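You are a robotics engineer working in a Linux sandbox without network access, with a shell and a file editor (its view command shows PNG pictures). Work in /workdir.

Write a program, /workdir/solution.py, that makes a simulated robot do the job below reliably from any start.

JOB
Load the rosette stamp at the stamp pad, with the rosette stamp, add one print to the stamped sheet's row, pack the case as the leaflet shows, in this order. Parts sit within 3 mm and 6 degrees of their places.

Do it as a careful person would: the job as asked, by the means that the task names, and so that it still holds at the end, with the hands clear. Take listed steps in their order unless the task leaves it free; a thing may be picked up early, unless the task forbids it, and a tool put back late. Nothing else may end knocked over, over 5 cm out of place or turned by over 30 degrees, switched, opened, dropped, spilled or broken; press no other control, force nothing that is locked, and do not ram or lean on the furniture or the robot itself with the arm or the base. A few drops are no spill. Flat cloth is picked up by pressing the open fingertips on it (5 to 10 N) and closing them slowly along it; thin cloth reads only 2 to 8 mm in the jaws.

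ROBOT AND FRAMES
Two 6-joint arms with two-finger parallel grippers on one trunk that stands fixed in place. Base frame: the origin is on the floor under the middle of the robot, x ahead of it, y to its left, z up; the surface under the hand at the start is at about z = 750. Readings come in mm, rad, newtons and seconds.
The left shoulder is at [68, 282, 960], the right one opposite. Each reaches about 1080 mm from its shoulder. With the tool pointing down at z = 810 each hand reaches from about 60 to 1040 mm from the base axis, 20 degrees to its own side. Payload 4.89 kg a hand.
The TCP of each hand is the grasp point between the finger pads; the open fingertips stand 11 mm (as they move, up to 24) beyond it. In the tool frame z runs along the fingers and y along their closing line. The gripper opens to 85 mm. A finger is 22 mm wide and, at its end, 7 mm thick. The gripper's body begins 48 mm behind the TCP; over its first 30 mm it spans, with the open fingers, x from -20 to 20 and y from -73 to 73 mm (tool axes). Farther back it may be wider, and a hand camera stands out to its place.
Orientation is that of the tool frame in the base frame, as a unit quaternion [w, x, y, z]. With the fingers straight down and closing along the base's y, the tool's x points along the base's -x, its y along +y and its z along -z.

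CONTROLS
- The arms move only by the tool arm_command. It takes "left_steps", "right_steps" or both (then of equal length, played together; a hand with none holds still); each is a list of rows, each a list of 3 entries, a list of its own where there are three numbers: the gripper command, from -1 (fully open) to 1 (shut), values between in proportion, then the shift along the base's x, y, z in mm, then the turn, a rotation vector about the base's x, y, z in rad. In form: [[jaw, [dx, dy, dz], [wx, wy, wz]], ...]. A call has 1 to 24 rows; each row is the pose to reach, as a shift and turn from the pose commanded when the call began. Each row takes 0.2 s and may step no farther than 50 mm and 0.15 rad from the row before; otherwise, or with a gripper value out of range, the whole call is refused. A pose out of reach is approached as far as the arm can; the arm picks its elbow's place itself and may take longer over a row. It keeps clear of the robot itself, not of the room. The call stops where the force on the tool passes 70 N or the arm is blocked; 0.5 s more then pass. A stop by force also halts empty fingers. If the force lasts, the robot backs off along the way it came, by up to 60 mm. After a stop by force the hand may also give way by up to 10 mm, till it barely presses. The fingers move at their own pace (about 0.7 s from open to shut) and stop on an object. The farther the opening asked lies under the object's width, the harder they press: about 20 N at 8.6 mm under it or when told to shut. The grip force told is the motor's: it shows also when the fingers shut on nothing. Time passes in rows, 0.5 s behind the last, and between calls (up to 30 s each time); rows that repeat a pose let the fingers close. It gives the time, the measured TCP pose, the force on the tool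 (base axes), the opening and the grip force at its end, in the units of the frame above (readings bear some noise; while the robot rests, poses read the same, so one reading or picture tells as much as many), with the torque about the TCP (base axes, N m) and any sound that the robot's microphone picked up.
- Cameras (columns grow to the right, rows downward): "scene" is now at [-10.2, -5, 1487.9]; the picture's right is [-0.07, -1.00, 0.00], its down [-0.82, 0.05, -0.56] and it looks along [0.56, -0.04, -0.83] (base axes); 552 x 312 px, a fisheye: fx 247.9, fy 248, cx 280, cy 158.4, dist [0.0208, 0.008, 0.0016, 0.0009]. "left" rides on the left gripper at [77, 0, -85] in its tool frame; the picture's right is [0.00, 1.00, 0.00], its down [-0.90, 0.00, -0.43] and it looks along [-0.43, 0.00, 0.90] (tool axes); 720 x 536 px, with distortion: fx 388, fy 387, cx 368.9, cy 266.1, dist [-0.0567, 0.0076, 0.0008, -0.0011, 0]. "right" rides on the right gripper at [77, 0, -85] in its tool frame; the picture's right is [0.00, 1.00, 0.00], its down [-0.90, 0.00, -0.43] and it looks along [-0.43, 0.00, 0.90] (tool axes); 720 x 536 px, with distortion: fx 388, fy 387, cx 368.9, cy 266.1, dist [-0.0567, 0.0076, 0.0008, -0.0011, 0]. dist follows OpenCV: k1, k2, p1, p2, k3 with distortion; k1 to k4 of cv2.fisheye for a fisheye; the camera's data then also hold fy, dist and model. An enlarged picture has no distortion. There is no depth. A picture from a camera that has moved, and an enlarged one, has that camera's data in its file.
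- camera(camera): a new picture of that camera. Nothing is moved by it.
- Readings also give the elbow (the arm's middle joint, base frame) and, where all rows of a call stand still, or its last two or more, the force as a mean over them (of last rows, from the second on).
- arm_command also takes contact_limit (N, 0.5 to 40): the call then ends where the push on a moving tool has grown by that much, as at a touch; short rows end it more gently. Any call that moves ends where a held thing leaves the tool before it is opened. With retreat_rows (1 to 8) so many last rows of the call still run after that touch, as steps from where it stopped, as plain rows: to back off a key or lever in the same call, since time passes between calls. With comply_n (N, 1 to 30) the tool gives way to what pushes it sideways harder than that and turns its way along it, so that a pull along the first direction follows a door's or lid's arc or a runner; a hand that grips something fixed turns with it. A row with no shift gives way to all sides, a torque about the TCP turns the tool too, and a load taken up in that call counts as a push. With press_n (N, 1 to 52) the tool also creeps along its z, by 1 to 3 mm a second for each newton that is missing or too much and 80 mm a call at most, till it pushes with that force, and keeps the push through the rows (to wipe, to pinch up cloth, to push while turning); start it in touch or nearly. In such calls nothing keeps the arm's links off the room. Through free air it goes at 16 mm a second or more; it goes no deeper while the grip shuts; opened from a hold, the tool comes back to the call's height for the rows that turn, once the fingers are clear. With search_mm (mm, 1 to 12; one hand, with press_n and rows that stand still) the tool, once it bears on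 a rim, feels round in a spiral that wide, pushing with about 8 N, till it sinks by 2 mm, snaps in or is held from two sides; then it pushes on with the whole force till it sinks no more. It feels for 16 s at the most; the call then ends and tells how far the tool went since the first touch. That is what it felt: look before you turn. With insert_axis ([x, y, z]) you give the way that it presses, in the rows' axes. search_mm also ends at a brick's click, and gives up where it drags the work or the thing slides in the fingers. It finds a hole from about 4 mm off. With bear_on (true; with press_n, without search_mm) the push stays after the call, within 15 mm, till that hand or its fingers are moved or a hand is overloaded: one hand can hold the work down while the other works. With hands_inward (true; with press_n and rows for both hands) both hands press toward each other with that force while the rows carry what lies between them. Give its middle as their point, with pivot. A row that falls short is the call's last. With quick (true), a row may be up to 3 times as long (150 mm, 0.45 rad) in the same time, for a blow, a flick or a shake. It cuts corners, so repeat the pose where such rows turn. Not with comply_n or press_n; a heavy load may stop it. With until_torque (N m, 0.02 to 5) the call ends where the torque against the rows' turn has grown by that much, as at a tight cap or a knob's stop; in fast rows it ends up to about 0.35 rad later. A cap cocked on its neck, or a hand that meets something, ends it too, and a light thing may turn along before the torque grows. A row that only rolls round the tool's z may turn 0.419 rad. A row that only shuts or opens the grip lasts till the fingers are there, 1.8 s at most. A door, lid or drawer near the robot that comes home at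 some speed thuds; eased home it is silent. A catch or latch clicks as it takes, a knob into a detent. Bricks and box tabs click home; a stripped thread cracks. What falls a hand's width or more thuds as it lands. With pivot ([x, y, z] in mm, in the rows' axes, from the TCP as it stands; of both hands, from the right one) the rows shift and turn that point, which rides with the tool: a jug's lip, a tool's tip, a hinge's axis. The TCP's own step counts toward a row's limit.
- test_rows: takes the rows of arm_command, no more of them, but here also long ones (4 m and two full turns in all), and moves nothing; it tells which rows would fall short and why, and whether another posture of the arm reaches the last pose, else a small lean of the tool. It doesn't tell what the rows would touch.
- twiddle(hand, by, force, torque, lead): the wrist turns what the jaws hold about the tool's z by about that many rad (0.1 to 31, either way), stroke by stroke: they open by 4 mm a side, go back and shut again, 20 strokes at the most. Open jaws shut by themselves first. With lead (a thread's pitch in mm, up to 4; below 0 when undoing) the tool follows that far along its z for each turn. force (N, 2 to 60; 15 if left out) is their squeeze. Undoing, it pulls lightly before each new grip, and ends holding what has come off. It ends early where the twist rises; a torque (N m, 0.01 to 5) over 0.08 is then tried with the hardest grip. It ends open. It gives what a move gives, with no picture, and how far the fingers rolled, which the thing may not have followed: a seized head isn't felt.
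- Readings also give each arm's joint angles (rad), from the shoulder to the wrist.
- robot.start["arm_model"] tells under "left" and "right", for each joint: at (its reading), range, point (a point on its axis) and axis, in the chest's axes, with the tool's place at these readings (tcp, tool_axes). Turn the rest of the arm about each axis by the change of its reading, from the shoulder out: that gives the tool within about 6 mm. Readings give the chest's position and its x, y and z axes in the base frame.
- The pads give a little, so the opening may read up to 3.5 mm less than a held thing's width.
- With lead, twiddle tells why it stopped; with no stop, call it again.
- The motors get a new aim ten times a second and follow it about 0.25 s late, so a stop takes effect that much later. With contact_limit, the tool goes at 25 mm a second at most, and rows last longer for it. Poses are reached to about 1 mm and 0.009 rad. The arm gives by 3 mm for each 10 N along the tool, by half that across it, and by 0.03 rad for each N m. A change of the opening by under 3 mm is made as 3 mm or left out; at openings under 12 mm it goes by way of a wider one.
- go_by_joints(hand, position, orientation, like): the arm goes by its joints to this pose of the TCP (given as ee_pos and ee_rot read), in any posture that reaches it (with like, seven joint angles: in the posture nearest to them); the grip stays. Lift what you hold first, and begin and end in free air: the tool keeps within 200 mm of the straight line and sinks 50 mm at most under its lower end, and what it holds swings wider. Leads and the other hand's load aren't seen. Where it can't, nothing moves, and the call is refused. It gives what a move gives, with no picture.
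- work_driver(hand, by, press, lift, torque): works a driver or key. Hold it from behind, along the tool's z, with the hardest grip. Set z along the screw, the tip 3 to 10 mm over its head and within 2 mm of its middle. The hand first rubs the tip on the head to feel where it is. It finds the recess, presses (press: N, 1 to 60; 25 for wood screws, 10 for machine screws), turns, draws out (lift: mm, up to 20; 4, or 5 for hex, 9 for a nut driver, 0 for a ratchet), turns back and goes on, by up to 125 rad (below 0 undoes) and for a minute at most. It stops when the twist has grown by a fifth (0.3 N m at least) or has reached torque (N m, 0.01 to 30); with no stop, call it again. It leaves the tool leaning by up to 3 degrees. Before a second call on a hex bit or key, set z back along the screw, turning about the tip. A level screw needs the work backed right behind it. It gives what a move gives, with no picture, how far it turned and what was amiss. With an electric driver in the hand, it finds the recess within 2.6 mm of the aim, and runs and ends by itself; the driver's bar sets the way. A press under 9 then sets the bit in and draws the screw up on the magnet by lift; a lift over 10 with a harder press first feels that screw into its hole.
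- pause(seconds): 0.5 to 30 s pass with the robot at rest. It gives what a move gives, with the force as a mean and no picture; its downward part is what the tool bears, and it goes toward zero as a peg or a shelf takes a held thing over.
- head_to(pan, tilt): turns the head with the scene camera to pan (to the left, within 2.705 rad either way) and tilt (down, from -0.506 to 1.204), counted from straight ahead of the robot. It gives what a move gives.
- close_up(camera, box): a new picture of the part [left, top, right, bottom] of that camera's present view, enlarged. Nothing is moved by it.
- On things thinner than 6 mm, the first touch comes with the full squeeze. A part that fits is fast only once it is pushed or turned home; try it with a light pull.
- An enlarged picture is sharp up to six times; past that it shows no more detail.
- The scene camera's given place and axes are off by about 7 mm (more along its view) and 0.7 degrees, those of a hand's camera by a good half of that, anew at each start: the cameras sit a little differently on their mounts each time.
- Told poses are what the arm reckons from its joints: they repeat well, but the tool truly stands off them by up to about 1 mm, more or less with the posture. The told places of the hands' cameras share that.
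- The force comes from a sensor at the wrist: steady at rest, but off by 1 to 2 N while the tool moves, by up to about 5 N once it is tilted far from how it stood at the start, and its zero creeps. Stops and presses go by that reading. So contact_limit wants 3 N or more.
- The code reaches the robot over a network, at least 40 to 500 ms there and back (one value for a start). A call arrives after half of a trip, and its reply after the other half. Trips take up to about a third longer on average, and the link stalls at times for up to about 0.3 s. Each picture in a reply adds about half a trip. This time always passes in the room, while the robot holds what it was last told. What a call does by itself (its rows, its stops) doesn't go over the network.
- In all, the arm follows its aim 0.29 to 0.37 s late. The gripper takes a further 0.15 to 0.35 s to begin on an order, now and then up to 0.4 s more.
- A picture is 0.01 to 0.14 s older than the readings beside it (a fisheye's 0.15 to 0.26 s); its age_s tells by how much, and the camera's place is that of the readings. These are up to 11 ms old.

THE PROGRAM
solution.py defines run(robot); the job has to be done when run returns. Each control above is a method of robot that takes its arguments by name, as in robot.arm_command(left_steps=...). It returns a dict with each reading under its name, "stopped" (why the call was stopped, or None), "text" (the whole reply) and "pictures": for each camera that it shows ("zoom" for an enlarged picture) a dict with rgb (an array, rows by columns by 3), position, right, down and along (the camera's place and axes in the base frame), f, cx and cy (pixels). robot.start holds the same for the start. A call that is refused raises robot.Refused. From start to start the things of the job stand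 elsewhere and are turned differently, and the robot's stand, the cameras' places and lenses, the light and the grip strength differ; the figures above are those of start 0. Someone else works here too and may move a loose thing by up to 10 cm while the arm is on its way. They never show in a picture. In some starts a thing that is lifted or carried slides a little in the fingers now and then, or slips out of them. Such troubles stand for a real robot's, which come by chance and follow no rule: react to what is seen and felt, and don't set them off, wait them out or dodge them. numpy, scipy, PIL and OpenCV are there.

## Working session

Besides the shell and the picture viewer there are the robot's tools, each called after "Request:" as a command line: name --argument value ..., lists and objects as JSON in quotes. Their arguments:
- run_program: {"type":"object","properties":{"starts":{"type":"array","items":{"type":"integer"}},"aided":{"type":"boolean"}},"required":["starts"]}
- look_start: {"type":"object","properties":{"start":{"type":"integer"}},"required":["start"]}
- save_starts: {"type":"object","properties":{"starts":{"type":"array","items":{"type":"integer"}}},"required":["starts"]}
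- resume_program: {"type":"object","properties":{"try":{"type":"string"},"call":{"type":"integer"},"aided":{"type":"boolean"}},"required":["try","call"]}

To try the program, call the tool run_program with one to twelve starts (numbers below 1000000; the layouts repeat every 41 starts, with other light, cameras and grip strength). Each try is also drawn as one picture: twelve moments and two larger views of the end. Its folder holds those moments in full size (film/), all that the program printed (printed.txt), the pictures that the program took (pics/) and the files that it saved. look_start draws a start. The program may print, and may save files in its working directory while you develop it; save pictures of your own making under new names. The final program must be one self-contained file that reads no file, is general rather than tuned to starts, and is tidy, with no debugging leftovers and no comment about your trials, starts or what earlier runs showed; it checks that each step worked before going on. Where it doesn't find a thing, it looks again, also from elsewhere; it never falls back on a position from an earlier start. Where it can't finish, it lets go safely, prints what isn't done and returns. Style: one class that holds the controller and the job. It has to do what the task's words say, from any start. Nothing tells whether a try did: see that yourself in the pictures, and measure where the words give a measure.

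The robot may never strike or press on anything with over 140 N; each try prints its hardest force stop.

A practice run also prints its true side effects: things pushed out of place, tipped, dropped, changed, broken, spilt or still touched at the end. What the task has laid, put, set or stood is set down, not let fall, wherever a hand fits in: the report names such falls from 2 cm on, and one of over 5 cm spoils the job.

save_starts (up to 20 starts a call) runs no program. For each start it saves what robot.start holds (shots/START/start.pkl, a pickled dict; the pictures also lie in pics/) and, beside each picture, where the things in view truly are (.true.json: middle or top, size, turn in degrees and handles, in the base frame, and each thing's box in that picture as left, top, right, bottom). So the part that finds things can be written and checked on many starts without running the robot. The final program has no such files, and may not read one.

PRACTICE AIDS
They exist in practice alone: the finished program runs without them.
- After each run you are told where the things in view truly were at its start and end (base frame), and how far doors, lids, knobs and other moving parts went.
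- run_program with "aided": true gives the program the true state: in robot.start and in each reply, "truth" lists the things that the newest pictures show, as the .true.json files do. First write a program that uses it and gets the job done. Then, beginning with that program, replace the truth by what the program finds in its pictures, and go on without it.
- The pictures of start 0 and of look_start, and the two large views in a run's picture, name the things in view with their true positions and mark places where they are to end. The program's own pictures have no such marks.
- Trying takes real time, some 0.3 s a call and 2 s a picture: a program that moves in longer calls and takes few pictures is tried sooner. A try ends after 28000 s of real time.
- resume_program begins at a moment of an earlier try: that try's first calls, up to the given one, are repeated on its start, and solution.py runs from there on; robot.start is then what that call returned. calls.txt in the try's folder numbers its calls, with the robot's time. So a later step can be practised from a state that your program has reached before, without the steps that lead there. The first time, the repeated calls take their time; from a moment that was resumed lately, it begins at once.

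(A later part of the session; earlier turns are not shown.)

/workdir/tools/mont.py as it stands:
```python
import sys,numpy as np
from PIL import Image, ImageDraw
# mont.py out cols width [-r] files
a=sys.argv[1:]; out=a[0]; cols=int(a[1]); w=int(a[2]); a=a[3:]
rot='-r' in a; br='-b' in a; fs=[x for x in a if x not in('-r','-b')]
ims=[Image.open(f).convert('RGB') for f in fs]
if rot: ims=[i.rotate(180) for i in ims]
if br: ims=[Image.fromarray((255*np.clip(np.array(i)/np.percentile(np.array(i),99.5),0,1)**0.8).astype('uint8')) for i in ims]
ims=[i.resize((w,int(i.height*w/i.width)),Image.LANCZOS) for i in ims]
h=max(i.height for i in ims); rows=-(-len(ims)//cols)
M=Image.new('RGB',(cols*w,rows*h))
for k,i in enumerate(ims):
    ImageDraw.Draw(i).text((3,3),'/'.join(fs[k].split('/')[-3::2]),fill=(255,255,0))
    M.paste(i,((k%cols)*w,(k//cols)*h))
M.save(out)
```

```bash
cd /workdir; cat tools/err.py; cat tools/fprints.py; cat tools/seat.py; cat runs/048_start1063/printed.txt; cat runs/048_start1064/printed.txt
```

```text
# rows: start, then x y yaw of: case pad lid rosette star heart sun moon flower arrow hood
import sys,numpy as np
N="pad lid rosette star heart sun moon flower arrow hood".split(); F=dict(rosette=2,star=5,sun=12,flower=5,hood=2)
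P=[(-68,1.45),(-68,0)]+[(5.6+33*(k%4),20 if k<4 else -20) for k in range(7)]+[(0,0)]
for l in sys.stdin:
    v=list(map(float,l.split())); s=int(v[0]); a=np.array(v[1:]).reshape(-1,3); c=a[0]; t=np.radians(c[2]); R=np.array([[np.cos(t),-np.sin(t)],[np.sin(t),np.cos(t)]])
    d=[np.linalg.norm(R.T@(p[:2]-c[:2])-q) for p,q in zip(a[1:],P)]
    e=[abs((p[2]-c[2]+180/F.get(n,1))%(360/F.get(n,1))-180/F.get(n,1)) for p,n in zip(a[1:],N)]
    print(s,'worst %.1f mm (%s), %.0f deg (%s)'%(max(d),N[np.argmax(d)],max(e),N[np.argmax(e)]))
# fprints.py 'glob' : final (untraced) runs: the last paper close-up, rectified on the desk plane -> /tmp/m.png
import sys,glob,os,json,numpy as np,cv2
sys.path.insert(0,'/workdir/tools')
ims=[]
for d in sorted(glob.glob('/workdir/runs/'+sys.argv[1])):
    best=[]
    for f in sorted(glob.glob(d+'/pics/*_zoom.png')):
        c=json.load(open(f[:-4]+'.json')); im=cv2.imread(f)
        p=np.array(c['position']); a=np.array(c['along']); t=(750-p[2])/a[2]; q=p+t*a
        g=im.astype(float); white=((g.min(2)>0.8*g.max(2))&(g.min(2)>95)).mean()
        best.append((f,white,t,q,c,im))
    # a 'prints' picture is a zoom that directly follows a plain picture
    cand=[b for b in best if b[3][0]>780 and -100<b[3][1]<200 and 190<b[2]<300 and 650<b[4]['f']<1100 and b[4]['position'][2]>880 and any(os.path.exists(b[0].replace(os.path.basename(b[0]),'%03d_%s.png'%(int(os.path.basename(b[0])[:3])-1,h))) for h in('left','right'))]
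    if not cand: print(d,'none'); continue
    f,w,t,q,c,im=cand[-1]
    p,r,dn,a=(np.array(c[k]) for k in('position','right','down','along'))
    # the point at the picture's middle
    ray=a+r*(im.shape[1]/2-c['cx'])/c['f']+dn*(im.shape[0]/2-c['cy'])/c['f']; q=p+ray*(750-p[2])/ray[2]
    gy,gx=np.meshgrid(q[1]+np.arange(95,-45,-0.33),q[0]+np.arange(24,-24,-0.33))
    P=np.dstack([gx,gy,0*gx+750])-p; u=(P@r)/(P@a)*c['f']+c['cx']; v=(P@dn)/(P@a)*c['f']+c['cy']
    o=cv2.remap(im,u.astype('f4'),v.astype('f4'),cv2.INTER_LINEAR)
    o=np.clip(o*230./np.percentile(o,85),0,255).astype('u1'); cv2.putText(o,os.path.basename(d)[9:]+' '+os.path.basename(f)[:3],(5,15),0,.5,(0,0,255),1)
    ims.append(o[:144,:420]); print(os.path.basename(d),[os.path.basename(b[0])[:3] for b in cand])
while len(ims)%3: ims.append(0*ims[0])
cv2.imwrite('/tmp/m.png',np.vstack([np.hstack(ims[i:i+3]) for i in range(0,len(ims),3)]))
# seat.py 'glob' : pad and lid relative to the LEAFLET's places, from the last lid close-up of each run
import sys,json,numpy as np,cv2
sys.path.insert(0,'/workdir')
import solution as S
def view(f):
    c=json.load(open(f[:-4]+'.json')); rgb=cv2.imread(f)[...,::-1].astype(np.float32)
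    told=S.pose(*c['position']); told[:3,:3]=S.Rotation.from_matrix(np.array([c[k] for k in('right','down','along')]).T).as_matrix()
    v=S.corrected(S.Record(rgb=rgb,tool=told,told=told,told_focal=np.array([c['f'],c.get('fy',c['f'])]),centre=np.array([c['cx'],c['cy']]),distortion=c.get('dist',np.zeros(5))),np.zeros(7))
    v.clear=np.zeros(rgb.shape[:2],np.float32); v.clear[4:-4,4:-4]=1
    return v
import glob
def seat(d):
    zs=sorted(glob.glob(d+'/pics/*_zoom.png')); f=zs[-8]; v=view(f)
    wide=view(max(g for g in glob.glob(d+'/pics/*_right.png')+glob.glob(d+'/pics/*_left.png') if g<f))
    e=wide.camera[:3,3]; a=wide.camera[:3,2]; q=e+a*(760-e[2])/a[2]; q[2]=750
    fits=[S.fit_shape(wide,S.SHAPES['case'],g@S.pose(yaw=t),np.array([9,9,.3,.002,.002,.1]),np.geomspace(8,0.5,7),[(S.SHAPES['lid'],g@S.pose(yaw=t)@S.pose(-68,0,7.5))]) for g in S.sketch_places(wide,S.SHAPES['case'],q,60)[:2] for t in (0,np.pi)]
    c=v.camera[:3,3]+v.camera[:3,:3]@np.r_[(np.array(v.rgb.shape[1::-1])/2-v.centre)/v.focal,1]*1; ray=c-v.camera[:3,3]; mid=v.camera[:3,3]+ray*(765-v.camera[2,3])/ray[2]
    case=min((w for w,k in fits),key=lambda w:np.linalg.norm((w@S.pose(-68))[:2,3]-mid[:2]))
    L,P=S.pose(-68,0,7.5),S.pose(-68,1.45,5.5)
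    scr=[(S.SHAPES[n],case@S.PLACES[n]) for n in ('lid',*S.WELLS)]
    case,q=S.fit_shape(wide,S.SHAPES['case'],case,np.array([5,5,8,.008,.008,.02]),np.geomspace(5,0.5,8),scr)
    sp=np.array([3,3,0.2,.002,.002,.05]); sc=np.geomspace(3.5,0.5,6)
    lid,ql=S.fit_shape(v,S.SHAPES['lid'],case@L@S.pose(y=-1),sp,sc,[(S.SHAPES['case'],S.raised(case,-2))])
    pad,qp=S.fit_shape(v,S.SHAPES['pad'],lid@S.pose(0,1,-2),sp,sc,[(S.SHAPES['case'],S.raised(case,-2)),(S.SHAPES['lid'],lid)])
    out=d[-4:]+' q %.2f'%q
    for n,w,k,T in(('lid',lid,ql,L),('pad',pad,qp,P)):
        x=S.inverse(case@T)@w; out+=' | %s %5.1f %5.1f = %.1f mm %.0f deg q %.2f'%(n,x[0,3],x[1,3],np.linalg.norm(x[:2,3]),abs(np.degrees(S.heading(x))),k)
    return out
for d in sorted(glob.glob('/workdir/runs/'+sys.argv[1])):
    try: print(seat(d))
    except Exception as e: print(d[-4:],'?',repr(e)[:60])
Trying again: the hood cannot be made out in the fingers.
Trying again: the hood cannot be made out in the fingers.
Trying again: the hood cannot be made out in the fingers.
Trying again: the hood cannot be made out in the fingers.
Trying again: the hood cannot be made out in the fingers.
Trying again: the hood cannot be made out in the fingers.
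Trying again: the hood cannot be made out in the fingers.
Trying again: the hood cannot be made out in the fingers.
The print is made and the case is packed.
The print is made and the case is packed.
```

View /tmp/m.png

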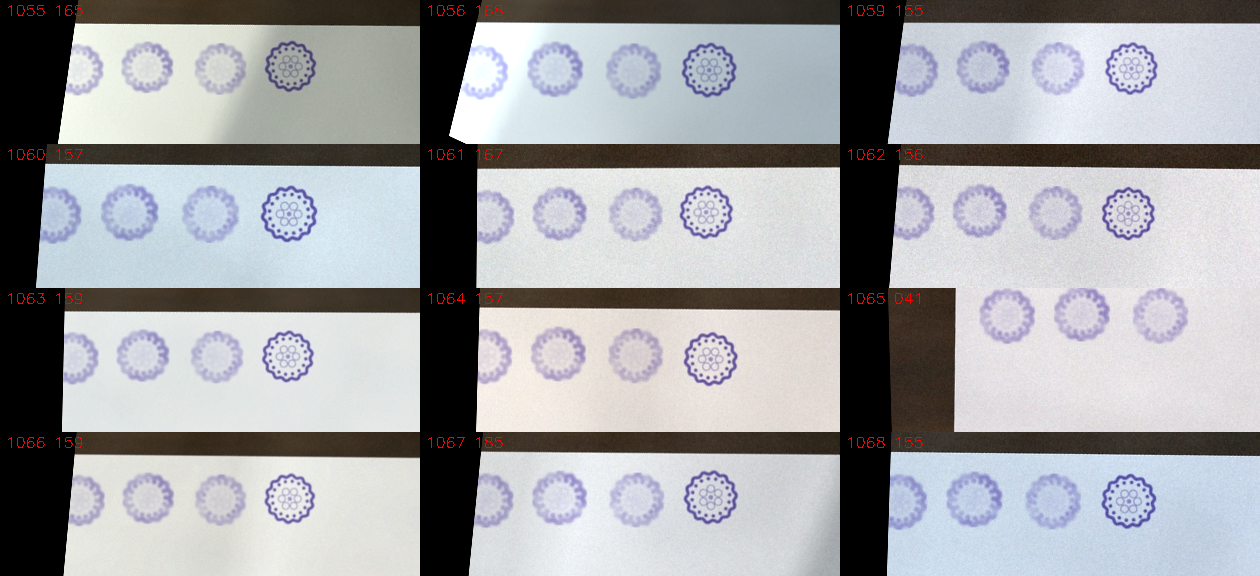

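```bash
cd /workdir; cat src/f_handling.py
```

```text
    # ------------------------------------------------------------ handling things

    def obstacles(self, name, later=False):
        """What the hand and a thing have to keep clear of, now or once the earlier parts are packed."""
        things = [(SHAPES[other], where) for other, where in self.at.items() if other not in (name, "sheet")]
        if later and name in WELLS:
            things += [(SHAPES["lid"], self.at["case"] @ PLACES["lid"])]
        return things + [(TABLE, np.eye(4))]

    def strain(self, hand, tool, opening, obstacles):
        """How awkward a tool pose is; infinite if the arm cannot take it or the hand hits something."""
        _, stretch, roll = posture(hand, tool)
        stretch = max(stretch, posture(hand, raised(tool, 50))[1])
        if stretch > FULL_STRETCH or abs(roll) > WRIST_ROLL or tilt(tool @ DOWNWARD) > FULL_LEAN:
            return np.inf
        room = clearance(transform(tool, hand_points(opening)), obstacles)
        if room < 0.5:
            return np.inf
        return max(0.0, stretch - EASY_STRETCH) / 12 + max(0.0, 5 - room) / 3 + 0.15 * roll ** 2

    def best_place(self, hand, name, grip, base, places, later=False):
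        """Of the places on a base, the least awkward one for a grip, with its strain."""
        opening, obstacles = SHAPES[name].width + 9, self.obstacles(name, later)
        frame = self.at[base] if base else np.eye(4)
        return min(((self.strain(hand, frame @ place @ grip, opening, obstacles), place) for place in places),
                   key=lambda option: option[0])

    def distrust(self, hand, tool):
        """A cost for a grip with the fingers where they have missed before, and for a hand posed as it was then."""
        return sum(2 * (apart(tool, missed) < 15 and abs(tool[:3, 1] @ missed[:3, 1]) > 0.9)
                   + (apart(tool, missed) < 60 and other == hand and np.trace(tool[:3, :3].T @ missed[:3, :3]) > 2.7)
                   for other, missed in self.misses)

    def drawback(self, hand, name, grip):
        """A cost for a grip that leans, holds the pad off its middle, points the lid away from the camera
        or has been used again and again."""
        lopsided = name == "pad" and abs(grip[0, 3]) > 15
        half_hidden = name == "lid" and inverse(grip)[0, 3] < 0
        repeats = self.uses[hand, name, grip.tobytes()] // 2
        return 4 * (np.pi - tilt(grip)) + 1.5 * lopsided + 2 * half_hidden + 1.5 * repeats

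    def choose_grip(self, name, stations):
        """The least awkward free hand and grip for taking a thing and bringing it to each station,
        a (base, places) pair."""
        best, choice = np.inf, None
        for grip, hand in product(sorted(SHAPES[name].grips, key=lambda grip: grip[2, 2]), self.free_hands()):
            cost = self.drawback(hand, name, grip) + self.resting[hand] + self.distrust(hand, self.at[name] @ grip)
            for base, places in [(name, [np.eye(4)])] + stations:
                if cost < best:
                    cost += self.best_place(hand, name, grip, base, places, later=base == "case")[0]
            if cost < best:
                best, choice = cost, (hand, grip)
        return choice

    def pick(self, hand, name, grip):
        """Grip a thing and lift it. The fingers come straight down, but pass under a toppled stamp's rim.
        Over the sheet they shut while rising, since paper creeps away from under a gripped stamp."""
        model = SHAPES[name]
        rise = 6.0 * (name in WELLS and self.stands_on_sheet(name))
        approach = pose(z=-20 * toppled(self.at[name]))
        self.jaws[hand] = model.width + 9
        self.travel(hand, raised(self.at[name] @ grip @ approach, 50))
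        unmoved = self.confirm(hand, name)
        target = self.at[name] @ grip
        if not unmoved:
            self.misses.append((hand, target))
            raise Setback(f"the {name} is not where it was seen")
        blocked = self.feel(hand, raised(target @ approach, 25), target @ approach, target, stride=5, limit=7)
        if not blocked:
            self.set_jaws(hand, 0.0, rise)
        if blocked or abs(self.opening(hand) - model.width) > 3.5:
            self.misses.append((hand, target))
            self.set_jaws(hand, model.width + 9)
            self.move(hand, raised(self.tool(hand), 50))
            raise Setback(f"the fingers did not {'get down to' if blocked else 'close on'} the {name}")
        origin, gripping = self.at.pop(name), raised(self.tool(hand), -rise)
        self.held[hand] = Record(name=name, model=model, origin=origin, pose=inverse(gripping) @ origin)
        self.uses[hand, name, grip.tobytes()] += 1
        self.packed.discard(name)
        self.move(hand, raised(gripping, 8), raised(gripping, 16), raised(gripping, 34), stride=6)

    def carry(self, hand, where):
        """Bring the held thing over a pose, as low as is safe on the way."""
        load = self.held[hand]
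        target = where @ inverse(load.pose)
        points = np.vstack([hand_points(round(load.model.width)), transform(load.pose, load.model.skin)])
        obstacles = self.obstacles(load.name)
        for height in (42, 52, 68, 90):
            ends = [raised(end, DESK + height - (end @ load.pose)[2, 3]) for end in (self.tool(hand), target)]
            if all(clearance(transform(step, points), obstacles) > 7 for step in self.line(hand, *ends, 12.0)):
                break
        self.travel(hand, raised(target, DESK + 42 - where[2, 3]), ends[1][2, 3])

    def inspect_hold(self, hand):
        """Measure how the held thing sits in the fingers: by its label if that can be read, else by its outline."""
        load, tool = self.held[hand], self.tool(hand)
        guess, stamp = tool @ load.pose, load.name in WELLS
        view = self.look_at(hand, load.name, guess)
        readings = (self.measure_stamp(view, load.name, raised(guess, -slide), 12) for slide in (0, 4, 8) if stamp)
        where = next((reading for reading in readings if reading is not None), None)
        if where is None:
            pads = tool @ pose(z=15)
            starts = tipped(guess, pads, [(0, pitch) for pitch in (0, -0.12, 0.12, -0.24, 0.24)])
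            if load.name == "hood":
                starts += [guess @ pose(y=slide, yaw=twist)
                           for slide, twist in product((0, -7, 7), (0, -0.08, 0.08, -0.16, 0.16))][1:]
            where, quality = self.best_fit(view, load.name, starts, 2 * IN_JAWS, (1.5, 4, 8), pads)
            if quality < (0.85 if stamp else 0.55):
                self.put_back(hand)
                raise Setback(f"the {load.name} cannot be made out in the fingers")
        load.pose = inverse(tool) @ where

    def hover(self, hand, base, places):
        """Hold the thing over a place on a base; gives the tool pose at which it would stand there.
        If the base has moved, it is looked for; a big thing would block the view and is first put back."""
        load = self.held[hand]
        strain, place = self.best_place(hand, load.name, inverse(load.pose), base, places)
        if strain == np.inf:
            self.put_back(hand)
            raise Setback(f"the {load.name} cannot be brought to its place in this grip")
        self.carry(hand, self.at[base] @ place if base else place)
        if base is None:
            load.origin = place
        elif not self.confirm(hand, base):
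            if load.name not in WELLS:
                self.put_back(hand)
            self.find(hand, base)
            raise Setback(f"the {base} has been moved")
        self.inspect_hold(hand)
        return (self.at[base] @ place if base else place) @ inverse(load.pose)

    def way_in(self, name, base):
        """The shifts from its seat through which a thing comes down. A stamp stops just short of touching, so
        that it leaves no mark. The lid goes round the pad before it is centred in the bay, and keeps to the
        back until the finger there has passed the pad's back wall."""
        if name != "lid" or base is None:
            return [pose(z=z) for z in ((7, 1.0) if name in WELLS else (13, -2.5))]
        x, y = (inverse(self.at[base] @ PLACES["pad"]) @ self.at["pad"])[:2, 3]
        back, front = min(y - 0.1, 0.5), y - 1.9
        way = [(x, back, 13), (x, back, 8), (0, back, 7), (0, back, 4.1), (0, front, 3.9), (0, front, 3.7),
               (0, front, -2.5)]
        return [pose(*self.at[base][:3, :3] @ shift) for shift in way]

    def put(self, hand, base, places):
        """Set the held thing down by feel at one of the places on a base. A thing that catches on a rim is
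        tried a little to each side."""
        name = self.held[hand].name
        for aside in ([], polar([0.9] * 4), polar([1.3] * 6)):
            seat = self.hover(hand, base, places)
            way = [shift @ seat for shift in self.way_in(name, base)]
            self.move(hand, raised(way[0], 12), raised(way[0], 1), stride=6)
            for x, y in [(0, 0), *aside]:
                self.feel(hand, *(pose(x, y) @ step for step in way), stride=1.05, limit=4)
                if self.tool(hand)[2, 3] - seat[2, 3] < 2.7:
                    if name == "lid" and base:
                        self.slide_home(hand, seat)
                    return self.let_go(hand)
                self.move(hand, raised(self.tool(hand), way[0][2, 3] + 1 - self.tool(hand)[2, 3]), stride=3)
            self.move(hand, raised(self.tool(hand), 20), stride=5)
        self.put_back(hand)
        raise Setback(f"the {name} does not go into its place")

    def slide_home(self, hand, seat):
        """Ease the lid off the pad and slide it back in the bay; its lip takes the pad along."""
        eased = raised(self.tool(hand), 1.0)
        home = pose(*0.6 * self.at["case"][:3, 1]) @ raised(seat, eased[2, 3] - seat[2, 3])
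        self.feel(hand, eased, home, stride=1.05, limit=4)

    def put_back(self, hand):
        """Set the held thing down by feel where it was taken from, or on the free spot it was brought to."""
        load = self.held[hand]
        self.carry(hand, load.origin)
        self.feel(hand, raised(load.origin, -8) @ inverse(load.pose), stride=2, limit=4)
        self.let_go(hand)

    def let_go(self, hand):
        load, self.held[hand] = self.held[hand], None
        self.at[load.name] = self.tool(hand) @ load.pose
        self.set_jaws(hand, load.model.width + 9)
        tool = self.tool(hand)
        self.move(hand, raised(tool, 10), raised(tool, 25), raised(tool, 60), stride=12)

    def press(self, hand, seat, force=10.0):
        """Press straight down for a moment, from over the tool pose at which the touch is expected."""
        self.move(hand, raised(seat, 14), raised(seat, 3), stride=6)
        unloaded, reached = self.lift_force(hand), 0.0
        self.feel(hand, raised(seat, -1.5), stride=1.0, limit=force)
        for _ in range(6):
            reached = self.lift_force(hand) - unloaded
            if reached > force - 1 or abs(self.tool(hand)[2, 3] - seat[2, 3]) > 2.8:
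                break
            self.move(hand, raised(self.tool(hand), -min(GIVE * (force - reached), 2.5)), stride=1.0)
        self.play(hand, [self.tool(hand)] * 3)
        miss = abs(self.tool(hand)[2, 3] - seat[2, 3])
        self.move(hand, raised(self.tool(hand), 12), raised(self.tool(hand), 36), stride=4)
        if reached < 0.7 * force or miss > 2.8:
            raise Setback("the stamp could not be pressed down")
```

```bash
cd /workdir; cat src/g_job.py; ls runs/048_start1063/pics | grep png | tail -60 | tr '\n' ' '
```

```text
    # ------------------------------------------------------------ the job

    def nearer_hand(self, name):
        """The free hand that is better placed for looking at a thing."""
        place = self.at[name][:2, 3] if name in self.at else ZONES[name]
        return min(self.free_hands(),
                   key=lambda hand: np.linalg.norm(place - SHOULDER[:2] * [1, SIDE[hand]]) + 100 * self.resting[hand])

    def holder(self, name):
        return next((hand for hand, load in self.held.items() if load and load.name == name), None)

    def take(self, name, stations, relay=True):
        """Have a thing in a grip that suits the stations, by way of a free spot if need be; gives the hand."""
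        if not self.holder(name):
            self.find(self.nearer_hand(name), name)
            if toppled(self.at[name]):
                self.stand_up(name)
            choice = self.choose_grip(name, stations)
            if relay and (not choice or self.distrust(choice[0], self.at[name] @ choice[1]) > 3):
                self.set_aside(name)
                return self.take(name, stations, relay=False)
            if not choice:
                raise Setback(f"there is no way to take the {name}")
            self.pick(choice[0], name, choice[1])
        return self.holder(name)

    def stand_up(self, name):
        """Set a toppled stamp down on a free spot, so nearly upright that it rights itself. Where no grip
        allows that, it is first laid down there, within easier reach."""
        spot = self.free_spot(name, MIDDLE)
        for stance in (pose(z=7.5, pitch=0.8), pose(z=9, pitch=0.95), LYING):
            places = [spot @ pose(yaw=turn) @ stance for turn in turns(12)]
            choice = self.choose_grip(name, [(None, places)])
            if choice:
                hand, grip = choice
                self.pick(hand, name, grip)
                self.held[hand].origin = self.best_place(hand, name, grip, None, places)[1]
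                self.put_back(hand)
                self.find(hand, name)
                break
        else:
            self.make_room(name)
        if toppled(self.at[name]):
            raise Setback(f"the {name} lies on its side")

    def make_room(self, name):
        """Move the pad and its lid away from a thing if they leave the fingers no room beside it."""
        skin = transform(self.at[name], SHAPES[name].skin)
        for other in ("pad", "lid"):
            if other not in self.packed and clearance(skin, [(SHAPES[other], self.at[other])]) < 20:
                self.persist(self.set_aside, other)

    def set_aside(self, name, wish=MIDDLE):
        """Move a thing to a free spot of the desk, turned about as it will lie in the case, or the hood back
        to where it first stood."""
        if name == "hood":
            places = [self.first_at[name] @ pose(yaw=turn) for turn in turns(2)]
        else:
            spot = self.free_spot(name, wish) @ pose(yaw=heading(self.at["case"]))
            places = [spot @ pose(yaw=turn + off) for turn in turns(FOLDS[name]) for off in (0, -0.6, 0.6, -1.2, 1.2)]
        hand = self.take(name, [(None, places)], relay=False)
        if name == "lid" and "pad" not in self.at:
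            self.note("pad", self.held[hand].origin @ inverse(LID_ON_PAD))
        self.put(hand, None, places)
        self.find(hand, name)

    def find_sheet(self):
        """Find the sheet, and the leaflet that stands behind it; open fingers would hide the leaflet's sides."""
        self.find("left", "sheet")
        if abs(wrap(heading(self.at["sheet"]) + np.pi / 2)) > np.pi / 2:
            self.note("sheet", self.at["sheet"] @ pose(yaw=np.pi))
        self.set_jaws("left", 0.0)
        view, self.jaws["left"] = self.look("left"), JAWS
        fits = [self.fit(view, "leaflet", self.at["sheet"] @ pose(x, y), 4 * STANDING, 20)
                for x, y in product(range(0, 130, 30), (175, 195, 215))]
        self.note("leaflet", max(fits, key=lambda found: self.support(view, "leaflet", *found))[0])

    def plan_print(self):
        """Find the sheet's row of prints, and work out where the next one belongs."""
        for x, y in product((-50, 50), (120, -120, 0)):
            row = np.array(self.prints(pose(x, y)))
            if len(row) > 1:
                axis, place = np.argmax(np.ptp(row, axis=0)), row.mean(axis=0)
                pitch = np.ptp(row[:, axis]) / (len(row) - 1)
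                place[axis] -= np.sign(place[axis]) * pitch * (len(row) + 1) / 2
                self.print_place = pose(*place)
                return
        raise Setback("the sheet shows no row of prints")

    def paper(self, height=0.0):
        """The places on the sheet for the stamp that is to print."""
        return "sheet", [self.print_place @ pose(z=height, yaw=turn) for turn in turns(12)]

    def load_stamp(self):
        hand = self.take("rosette", [self.paper()])
        self.press(hand, self.hover(hand, "pad", [pose(0, -1, FELT, turn) for turn in turns(12)]))

    def press_print(self):
        """Stand the stamp on the sheet and press on its top. Unlike a held stamp it then lies quite flat,
        and does not push the paper aside."""
        hand = self.take("rosette", [self.paper()])
        footing = np.clip(self.held[hand].origin[2, 3] - self.at["sheet"][2, 3], 0, 1.5)
        self.put(hand, *self.paper(footing + PAPER_GAP))
        if not (self.confirm(hand, "sheet") and self.confirm(hand, "rosette")):
            self.find(hand, "sheet")
            self.find(hand, "rosette")
        stamp = self.at["rosette"]
        if apart(stamp, self.at["sheet"] @ self.print_place) > 1.8 or tilt(stamp) > 0.05:
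            raise Setback("the stamp does not stand in the row")
        tops = [levelled(stamp, DESK) @ pose(yaw=turn) @ pinch(0, 11 * np.cos(lean), STAMP_HEIGHT, 0, lean)
                for lean in (0.25, 0.4, 0.55) for turn in turns(24)]
        top = min(tops, key=lambda tool: self.strain(hand, tool, 0, self.obstacles("rosette")) - 4 * tilt(tool))
        self.jaws[hand] = 0.0
        self.move(hand, raised(self.tool(hand), 10), raised(top, 45))
        self.pressed = True
        self.press(hand, top)

    def print_shows(self):
        return any(apart(pose(*middle), self.print_place) < 8 for middle in self.prints(self.print_place))

    def make_print(self):
        """Load the rosette stamp and print with it; a press is repeated only if it has left no print."""
        if not self.pressed:
            self.persist(self.load_stamp)
            self.press_print()
        self.persist(self.set_aside, "rosette", BESIDE_SHEET)
        if not self.persist(self.print_shows):
            self.pressed = False
            raise Setback("the stamp has left no print")

    def in_place(self, name):
        error = inverse(self.at["case"] @ PLACES[name]) @ self.at[name]
        front, back = {"pad": (-1.3, 1.3), "lid": (-1.0, 2.2)}.get(name, (-2.2, 2.2))
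        return (front < error[1, 3] < back and np.linalg.norm(error[:2, 3]) < 2.2 and abs(error[2, 3]) < 3.0
                and tilt(error) < 0.05 and abs(wrap(heading(error), 2 * np.pi / FOLDS[name])) < 0.06)

    def pack(self, name):
        if name in COVERED and not self.holder(name):
            self.check_under(name)
        station = "case", [PLACES[name] @ pose(yaw=turn) for turn in turns(FOLDS[name])]
        hand = self.take(name, [station])
        self.put(hand, *station)
        self.still_there(self.find(hand, name), "case")
        if not self.in_place(name):
            raise Setback(f"the {name} does not sit right")
        self.packed.add(name)

    def check_under(self, cover):
        """See that the parts that go under a cover are in their places, and pack again any that is not.
        A cover that has come down wrongly on the case is first taken off."""
        self.find(self.nearer_hand(cover), cover)
        if self.over_case(transform(self.at[cover], SHAPES[cover].skin)):
            self.persist(self.set_aside, cover)
        hand = self.nearer_hand("case")
        self.find(hand, "case")
        for name in COVERED[cover]:
            if not (name in self.packed and self.confirm(hand, name) and self.in_place(name)):
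                self.packed.discard(name)
                self.find(self.nearer_hand(name), name)
                if self.in_place(name):
                    self.packed.add(name)
                else:
                    self.persist(self.pack, name)

    def persist(self, step, *arguments):
        """Try a step again after a setback; each step carries on from how things then are."""
        for tries_left in reversed(range(TRIES)):
            try:
                return step(*arguments)
            except Setback as setback:
                if not tries_left:
                    raise
                print(f"Trying again: {setback}.")

    def steps(self):
        def packing(*names):
            return [(f"pack the {name}", self.pack, name) for name in names]

        return [("find the case", self.calibrate, "right"),
                ("find the hood", self.find, "right", "hood"),
                ("calibrate the left camera", self.calibrate, "left"),
                ("find the sheet", self.find_sheet),
                ("find the row of prints", self.plan_print),
                ("find the rosette", self.find, "left", "rosette"),
                ("find the star", self.find, "left", "star"),
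                ("take the lid off the pad", self.set_aside, "lid", FRONT_LEFT),
                ("bring the pad within reach of both hands", self.set_aside, "pad"),
                ("load the rosette stamp and add the print", self.make_print),
                *packing("pad", "lid", "rosette", "star"),
                ("find the stamps in the tray", self.note_stamps, "right", list(COLOURS)[2:]),
                *packing("heart", "sun", "moon", "flower", "arrow", "hood")]

    def withdraw(self):
        """Set down whatever is held and take both hands clear."""
        for hand in sorted(SIDE, key=self.resting.get):
            with suppress(Setback, self.robot.Refused):
                self.persist(self.rest, hand)

    def work(self):
        steps = self.steps()
        try:
            for _, *step in steps[self.steps_done:]:
                self.persist(*step)
                self.steps_done += 1
            print("The print is made and the case is packed.")
        except (Setback, self.robot.Refused) as trouble:
            print(f"Stopped: {trouble}.")
            print("Not done: " + "; ".join(title for title, *_ in steps[self.steps_done:]) + ".")
        self.withdraw()


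def run(robot):
    StampJob(robot).work()
456_right.png 461_right.png 462_right.png 469_right.png 471_right.png 472_zoom.png 473_zoom.png 474_zoom.png 475_zoom.png 476_zoom.png 477_zoom.png 478_zoom.png 479_zoom.png 481_right.png 483_right.png 488_right.png 489_right.png 496_right.png 498_right.png 499_zoom.png 500_zoom.png 501_zoom.png 502_zoom.png 503_zoom.png 504_zoom.png 505_zoom.png 506_zoom.png 508_right.png 510_right.png 515_right.png 516_right.png 523_right.png 525_right.png 526_zoom.png 527_zoom.png 528_zoom.png 529_zoom.png 530_zoom.png 531_zoom.png 532_zoom.png 533_zoom.png 535_right.png 537_right.png 542_right.png 543_right.png 550_right.png 552_right.png 553_zoom.png 554_zoom.png 555_zoom.png 556_zoom.png 557_zoom.png 558_zoom.png 559_zoom.png 560_zoom.png 562_right.png 565_left.png 570_left.png 571_left.png 578_left.png 
```

```bash
cd /workdir; ls runs/048_start1063/pics | grep png | tail -12 | tr '\n' ' '; echo; tail -60 runs/048_start1063/calls.txt | cut -c1-140; python3 tools/mont.py /tmp/m1.png 3 640 runs/048_start1063/pics/{488,489,515,516,542,543}_right.png runs/048_start1063/pics/{570,571,578}_left.png
```

```text
554_zoom.png 555_zoom.png 556_zoom.png 557_zoom.png 558_zoom.png 559_zoom.png 560_zoom.png 562_right.png 565_left.png 570_left.png 571_left.png 578_left.png 
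461 1091.6 s arm_command
462 1097.4 s arm_command
463 1099.1 s arm_command
464 1101.4 s arm_command
465 1103.9 s arm_command
466 1104.4 s camera
467 1107.5 s arm_command
468 1108.0 s camera
469 1108.9 s close_up
470 1109.7 s close_up
471 1111.2 s close_up
472 1112.3 s close_up
473 1114.3 s close_up
474 1115.3 s close_up
475 1117.7 s close_up
476 1118.8 s close_up
477 1123.0 s arm_command
478 1123.4 s camera
479 1126.4 s arm_command
480 1126.9 s camera
481 1131.0 s arm_command
482 1132.9 s arm_command
483 1135.6 s arm_command
484 1138.5 s arm_command
485 1139.1 s camera
486 1139.9 s camera
487 1148.7 s arm_command
488 1154.5 s arm_command
489 1156.2 s arm_command
490 1158.5 s arm_command
491 1161.0 s arm_command
492 1161.5 s camera
493 1164.6 s arm_command
494 1165.1 s camera
495 1166.0 s close_up
496 1166.8 s close_up
497 1168.3 s close_up
498 1169.4 s close_up
499 1171.3 s close_up
500 1172.4 s close_up
501 1174.7 s close_up
502 1175.8 s close_up
503 1180.1 s arm_command
504 1180.6 s camera
505 1186.9 s arm_command
506 1193.0 s arm_command
507 1193.5 s camera
508 1197.6 s arm_command
509 1199.3 s arm_command
510 1202.0 s arm_command
511 1204.9 s arm_command
512 1205.4 s camera
513 1206.3 s camera
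514 1214.3 s arm_command
515 1218.8 s arm_command
516 1220.5 s arm_command
517 1222.8 s arm_command
518 1225.5 s arm_command
519 1226.0 s camera
520 1232.3 s arm_command
```

```bash
cd /workdir; ls runs/048_start1065/pics | grep png | sed -n 40,110p | tr '\n' ' '; echo; ls runs/048_start1064/pics | grep png | tail -30 | tr '\n' ' '; cat src/e_finding.py
```

```text
126_zoom.png 127_zoom.png 135_left.png 136_zoom.png 142_left.png 143_zoom.png 154_left.png 156_zoom.png 159_zoom.png 165_zoom.png 171_zoom.png 173_left.png 175_zoom.png 177_zoom.png 180_zoom.png 186_right.png 187_zoom.png 194_zoom.png 197_zoom.png 201_right.png 202_zoom.png 205_zoom.png 207_zoom.png 213_left.png 214_zoom.png 221_left.png 222_zoom.png 229_zoom.png 232_zoom.png 234_zoom.png 239_left.png 240_zoom.png 247_zoom.png 249_zoom.png 251_zoom.png 257_left.png 258_zoom.png 264_zoom.png 267_right.png 270_zoom.png 272_zoom.png 278_right.png 279_zoom.png 286_zoom.png 288_zoom.png 290_zoom.png 296_right.png 297_zoom.png 303_zoom.png 305_zoom.png 307_zoom.png 314_right.png 315_zoom.png 321_zoom.png 323_zoom.png 325_zoom.png 331_right.png 332_zoom.png 338_zoom.png 340_zoom.png 342_zoom.png 349_right.png 350_zoom.png 356_zoom.png 358_right.png 360_right.png 361_zoom.png 362_zoom.png 364_zoom.png 365_zoom.png 366_zoom.png 
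301_zoom.png 307_right.png 308_zoom.png 315_zoom.png 317_zoom.png 319_zoom.png 325_right.png 326_zoom.png 332_zoom.png 334_zoom.png 336_zoom.png 342_right.png 343_zoom.png 349_zoom.png 351_right.png 353_right.png 354_zoom.png 356_zoom.png 357_zoom.png 358_zoom.png 359_zoom.png 360_zoom.png 361_zoom.png 362_zoom.png 363_zoom.png 366_right.png 368_right.png 373_right.png 374_right.png 380_right.png 
    # ------------------------------------------------------------ finding things

    def note(self, name, where):
        """Record a thing's pose; what is packed goes along with the case."""
        for other in self.packed if name == "case" else ():
            self.at[other] = where @ inverse(self.at["case"]) @ self.at[other]
        self.at[name] = unspun(where) if toppled(where) else where
        self.first_at.setdefault(name, where)

    def over_case(self, points):
        """Whether any of some points lies over the case."""
        return clearance(level(points[:, :2], DESK + 2), [(SHAPES["case"], self.at["case"])]) < 0

    def stands_on_sheet(self, name):
        foot = self.at[name]
        return not toppled(foot) and clearance(foot[None, :3, 3], [(SHAPES["sheet"], self.at["sheet"])]) < 15

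    def footings(self, name, where):
        """The heights at which a thing may stand at a place."""
        if name in PLACES and self.over_case(where[None, :3, 3]):
            return [DESK + PLACES[name][2, 3], DESK + DECK]
        return [DESK + 2, DESK] if name == "lid" else [DESK]

    def measure(self, view, name, guess):
        """A thing's pose near a guess, level on its footing unless the picture says otherwise, and its fit."""
        fits = [(*self.fit(view, name, levelled(guess, z), STANDING, 7), z) for z in self.footings(name, guess)]
        where, quality, _ = max(fits, key=lambda found: found[1] - 0.1 * abs(found[0][2, 3] - found[2]))
        if quality < 0.93 and name not in ("case", "sheet"):
            axes = [(0, 0), *polar([0.13] * 4), *polar([0.28] * 8), *polar([0.45] * 8)]
            starts = [raised(start, max(0.0, DESK - transform(start, SHAPES[name].corners)[:, 2].min()))
                      for start in tipped(where, where @ pose(z=12), axes)]
            askew, gain = self.best_fit(view, name, starts, ASKEW, [7])
            if gain > quality + (0.2 if name == "hood" or tilt(askew) < 0.06 else 0.06):
                return askew, gain
        return where, quality

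    def measure_stamp(self, view, name, guess, radius):
        """A stamp's pose, if it shows within a radius of a guess: its label tells its place, its outline its tilt."""
        def outline_fit(label):
            return self.fit(view, name, label @ inverse(TOP), TIPPED, 2.0, label)

        for label in label_places(view, guess @ TOP, radius):
            where, quality = None, 0.5
            for start in tipped(label, label, [(0, 0), *polar([0.2] * 6)]):
                fitted, share = outline_fit(fit_shape(view, PLAIN_RING, start, SHIFTED, (1.0, 0.7, 0.5))[0])
                if share > quality + 0.05:
                    where, quality = fitted, share
                if quality > 0.93:
                    break
            if where is not None:
                score, label = read_emblem(view, fit_shape(view, PLAIN_RING, where @ TOP, SHIFTED, (0.7, 0.5))[0], name)
                if score > 0.85:
                    exact = fit_shape(view, LABELS[name], label, SHIFTED + TIPPED, (0.4, 0.3, 0.2))[0]
                    return outline_fit(pose(*(exact - label)[:3, 3]) @ label)[0]
        return None

    def standing_stamp(self, view, name, guess, radius):
        """Measure a stamp that is not held and record its pose; false if it does not show near the guess."""
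        where = self.measure_stamp(view, name, guess, radius)
        if where is not None:
            top = where @ TOP
            self.note(name, where if tilt(where) > 0.1 else levelled(top, top[2, 3] - STAMP_HEIGHT))
        return where is not None

    def fallen_stamp(self, view, name, guess):
        """Measure a stamp that leans or lies on its side and record its pose; false if none shows near the guess."""
        fits = [self.fit(view, name, middle @ pose(z=z, yaw=turn) @ stance, ASKEW, 5, raised(middle, z + 12))
                for z in (0, DECK, HOOD_ROOF)
                for middle in colour_places(view, COLOURS[name], guess[:3, 3], 40, z + 14)[:1]
                for turn, stance in product(turns(16), FALLEN)]
        fits = [self.fit(view, name, where, ASKEW, 3, where @ pose(z=12)) for where, quality in fits if quality > 0.55]
        fits = [(where, quality) for where, quality in fits
                if self.support(view, name, where, quality) > 45
                and -4 < clearance(transform(where, STAMP_AND_DIE.corners), self.obstacles(name)) < 9]
        for where, quality in sorted(fits, key=lambda found: -found[1])[:3]:
            if toppled(where) and quality > 0.85:
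                self.note(name, where)
                return True
            if not toppled(where) and self.standing_stamp(view, name, where, 6):
                return True
        return False

    def still_there(self, view, name):
        """Measure a thing anew near its known pose; false if it is no longer there."""
        known = self.at[name]
        if name in WELLS and not toppled(known):
            return self.standing_stamp(view, name, known, 4)
        flat = tilt(known) < 0.04
        if flat:
            known = levelled(known, min(self.footings(name, known), key=lambda z: abs(z - known[2, 3])))
        where, quality = self.best_fit(view, name, [known], STANDING if flat else ASKEW, (2.5, 4))
        if quality > GOOD_FIT[name] and apart(where, known) < 4:
            self.note(name, where)
            return True
        return False

    def confirm(self, hand, name):
        """Look at a thing from where the hand is; false if it is no longer where it was."""
        return self.still_there(self.look_at(hand, name, self.at[name]), name)

    def search(self, hand, name):
        """Yield guesses at a thing's pose, each with its picture: round where it was last seen, round its
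        part of the desk, and on all sides of that. No place is offered more than twice."""
        points = [self.at[name][:2, 3]] if name in self.at else []
        points += list(np.array([(0, 0), (0, 200), (-200, 0), (0, -200)]) + ZONES[name])
        offered = []
        if not self.held[hand]:
            self.jaws[hand] = JAWS
        for number, (x, y) in enumerate(points):
            point = np.array([x, y, DESK])
            self.face(hand, point, OVERVIEW, 0.6 * (number % 2))
            view = self.look(hand)
            for guess in self.guesses(view, name, point):
                if sum(apart(guess, other) < 25 for other in offered) < 2:
                    offered.append(guess)
                    yield view, guess

    def glimpse(self, hand, name):
        """Get a big thing's rough pose, for which the camera need not be calibrated."""
        for view, guess in self.search(hand, name):
            where, quality = self.fit(view, name, guess, ROUGHLY, 8)
            if quality > 0.6:
                return self.note(name, where)
        raise Setback(f"the {name} is nowhere to be seen")

    def find(self, hand, name):
        """Look for a thing, from elsewhere too, until its pose is known; gives the picture that shows it."""
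        examine = self.examine_stamp if name in COLOURS else self.examine
        known = [(None, self.at[name])] if name in self.at else []
        for (_, guess), turn in zip(chain(known, self.search(hand, name)), cycle((0.0, -0.5, 0.5))):
            view = examine(hand, name, guess, turn)
            if view:
                return view
        raise Setback(f"the {name} is nowhere to be seen")

    def guesses(self, view, name, point):
        """The likeliest poses of a thing in a wide picture of what lies round a point."""
        if name in COLOURS:
            places = colour_places(view, COLOURS[name], point, 260)
            places.sort(key=lambda where: clearance(raised(where, 6)[None, :3, 3], self.others(name)) < 6)
        elif name == "hood":
            knobs = colour_places(view, WOOD, point, 260, height=50)[:3]
            places = [where for knob in knobs for where in sketch_places(view, SHAPES[name], knob[:3, 3], 3)[:1]]
        else:
            places = sketch_places(view, SHAPES[name], point, 200)
        return [where for where in places if not self.off_limits(view, where)][:3]

    def off_limits(self, view, where):
        """Whether what shows at a place is on or behind the leaflet, or far aside among the desk's other tools."""
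        if "leaflet" not in self.at:
            return False
        eye, point = transform(inverse(self.at["leaflet"]), [view.camera[:3, 3], raised(where, 14)[:3, 3]])
        return (abs(where[1, 3] - self.at["sheet"][1, 3]) > WORK_WIDTH / 2 or point[1] > 130
                or pierces(SHAPES["leaflet"].parts[0], eye, point[None], 0.0)[0])

    def examine(self, hand, name, guess, turn):
        """Measure a box-like thing from close by; gives the picture if it is near the guess."""
        middle = np.r_[guess[:2, 3], DESK + 10]
        across = wrap(heading(guess) + np.pi / 2 - posture(hand, hand_pose(*middle))[0], np.pi)
        distance = OVERVIEW if name == "sheet" else 150 + 0.8 * SHAPES[name].radius
        self.face(hand, middle, distance, np.clip(across, -0.8, 0.8) + turn, -0.26 if name == "hood" else -0.1)
        view = self.look_at(hand, name, guess)
        starts = [guess]
        if name in ("pad", "lid"):
            starts.append(guess @ pose(y=-6 * (name == "lid"), yaw=np.pi))
            if name in self.at:
                starts = [max(starts, key=lambda start: np.cos(heading(start) - heading(self.at[name])))]
        where, quality = max((self.measure(view, name, start) for start in starts), key=lambda found: found[1])
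        if quality > GOOD_FIT[name]:
            self.note(name, where)
            return view
        return None

    def examine_stamp(self, hand, name, guess, turn):
        """Measure and read the stamp near a guess from close by; gives the picture if it is the one asked for."""
        self.face(hand, np.r_[guess[:2, 3], DESK + 4], 185, turn)
        view = self.look_at(hand, name, levelled(guess, DESK + 4))
        twins = sorted((other for other in WELLS if COLOURS[other] == COLOURS[name]), key=lambda other: other != name)
        for height, twin in product((4, 19, 34), twins):
            if self.standing_stamp(view, twin, levelled(guess, DESK + height), 20):
                return view if twin == name else None
        return view if self.fallen_stamp(view, name, guess) else None

    def note_stamps(self, hand, names):
        """Note roughly where some stamps stand, so that the fingers keep clear of them."""
        point = np.r_[ZONES[names[0]], DESK]
        self.face(hand, point, OVERVIEW)
        view = self.look(hand)
        for name in names:
            for where in self.guesses(view, name, point)[:1]:
                self.at[name] = where

    def bare_spots(self, hand, middle, radius):
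        """The places round a point that have bare desk within a radius, the nearest first. The floor beyond
        the desk's edge is as dark as the desk, but not brown."""
        self.face(hand, middle, 340)
        grain = 4.0
        image, shown = rectify(self.look(hand), pose(*middle), 240, grain)
        seen = tones(image)
        brown = shown & (seen[..., 1] > tones(DESK_COLOUR)[1] - 0.16)
        if not brown.any():
            return []
        contrast = seen - np.median(seen[brown], axis=0)
        bare = brown & (contrast[..., 0] < 0.55) & (np.linalg.norm(contrast[..., 1:], axis=-1) < 0.3)
        bare = cv2.copyMakeBorder(cv2.medianBlur(bare.astype(np.uint8), 3)[1:-1, 1:-1], *[1] * 4, cv2.BORDER_CONSTANT)
        room = cv2.distanceTransform(bare, cv2.DIST_L2, 5) * grain
        shifts = np.argwhere(room > radius)[:, ::-1] * grain - 240
        return [middle[:2] + shift for shift in sorted(shifts, key=np.linalg.norm)]

    def free_spot(self, name, wish):
        """A free spot of the desk for a thing, if possible near a point given in the sheet's frame."""
        hand = self.holder(name) or self.nearer_hand(name)
        radius = max(SHAPES[name].radius, 35) + 25
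        for point in (wish, FRONT_LEFT, MIDDLE):
            for x, y in self.bare_spots(hand, transform(self.at["sheet"], [*point, 0]), radius):
                if clearance(level(circle(radius - 20, x, y), DESK + 5), self.others(None)) >= 20:
                    return pose(x, y, DESK)
        raise Setback("there is no free spot on the desk")

    def prints(self, place):
        """The middles of the prints that show near a place on the sheet, in the sheet's frame."""
        self.face("left", (self.at["sheet"] @ place)[:3, 3], 220)
        if not self.confirm("left", "sheet"):
            self.find("left", "sheet")
            raise Setback("the sheet has been moved")
        centre, grain = self.at["sheet"] @ place, 0.5
        image, shown = rectify(self.look_close("left", centre[:3, 3], 58), centre, 75, grain)
        outline = transform(inverse(place), level(rectangle(207, 294), 0))[:, :2]
        paper = shown & (painted([([outline], 1)], 75, grain, 0) > 0.99)
        if not paper.any():
            return []
        ink = tones(image)[..., 2]
        ink = np.where(paper, ink - np.median(ink[paper]), 0)
        pattern = painted([([circle(PRINT)], 1), ([circle(0.65 * PRINT)], 0.3)], PRINT + 3, grain, 0)
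        score = match(ink, pattern, np.ones_like(pattern), [0.0])[0]
        depth = cv2.matchTemplate(ink, (pattern - pattern.mean()) / pattern.var() / pattern.size, cv2.TM_CCORR)
        score[depth < 0.02] = 0
        return [transform(place, [*(cells * grain), 0])[:2] for value, cells, _ in peaks(score, 8, 30) if value > 0.5]
```

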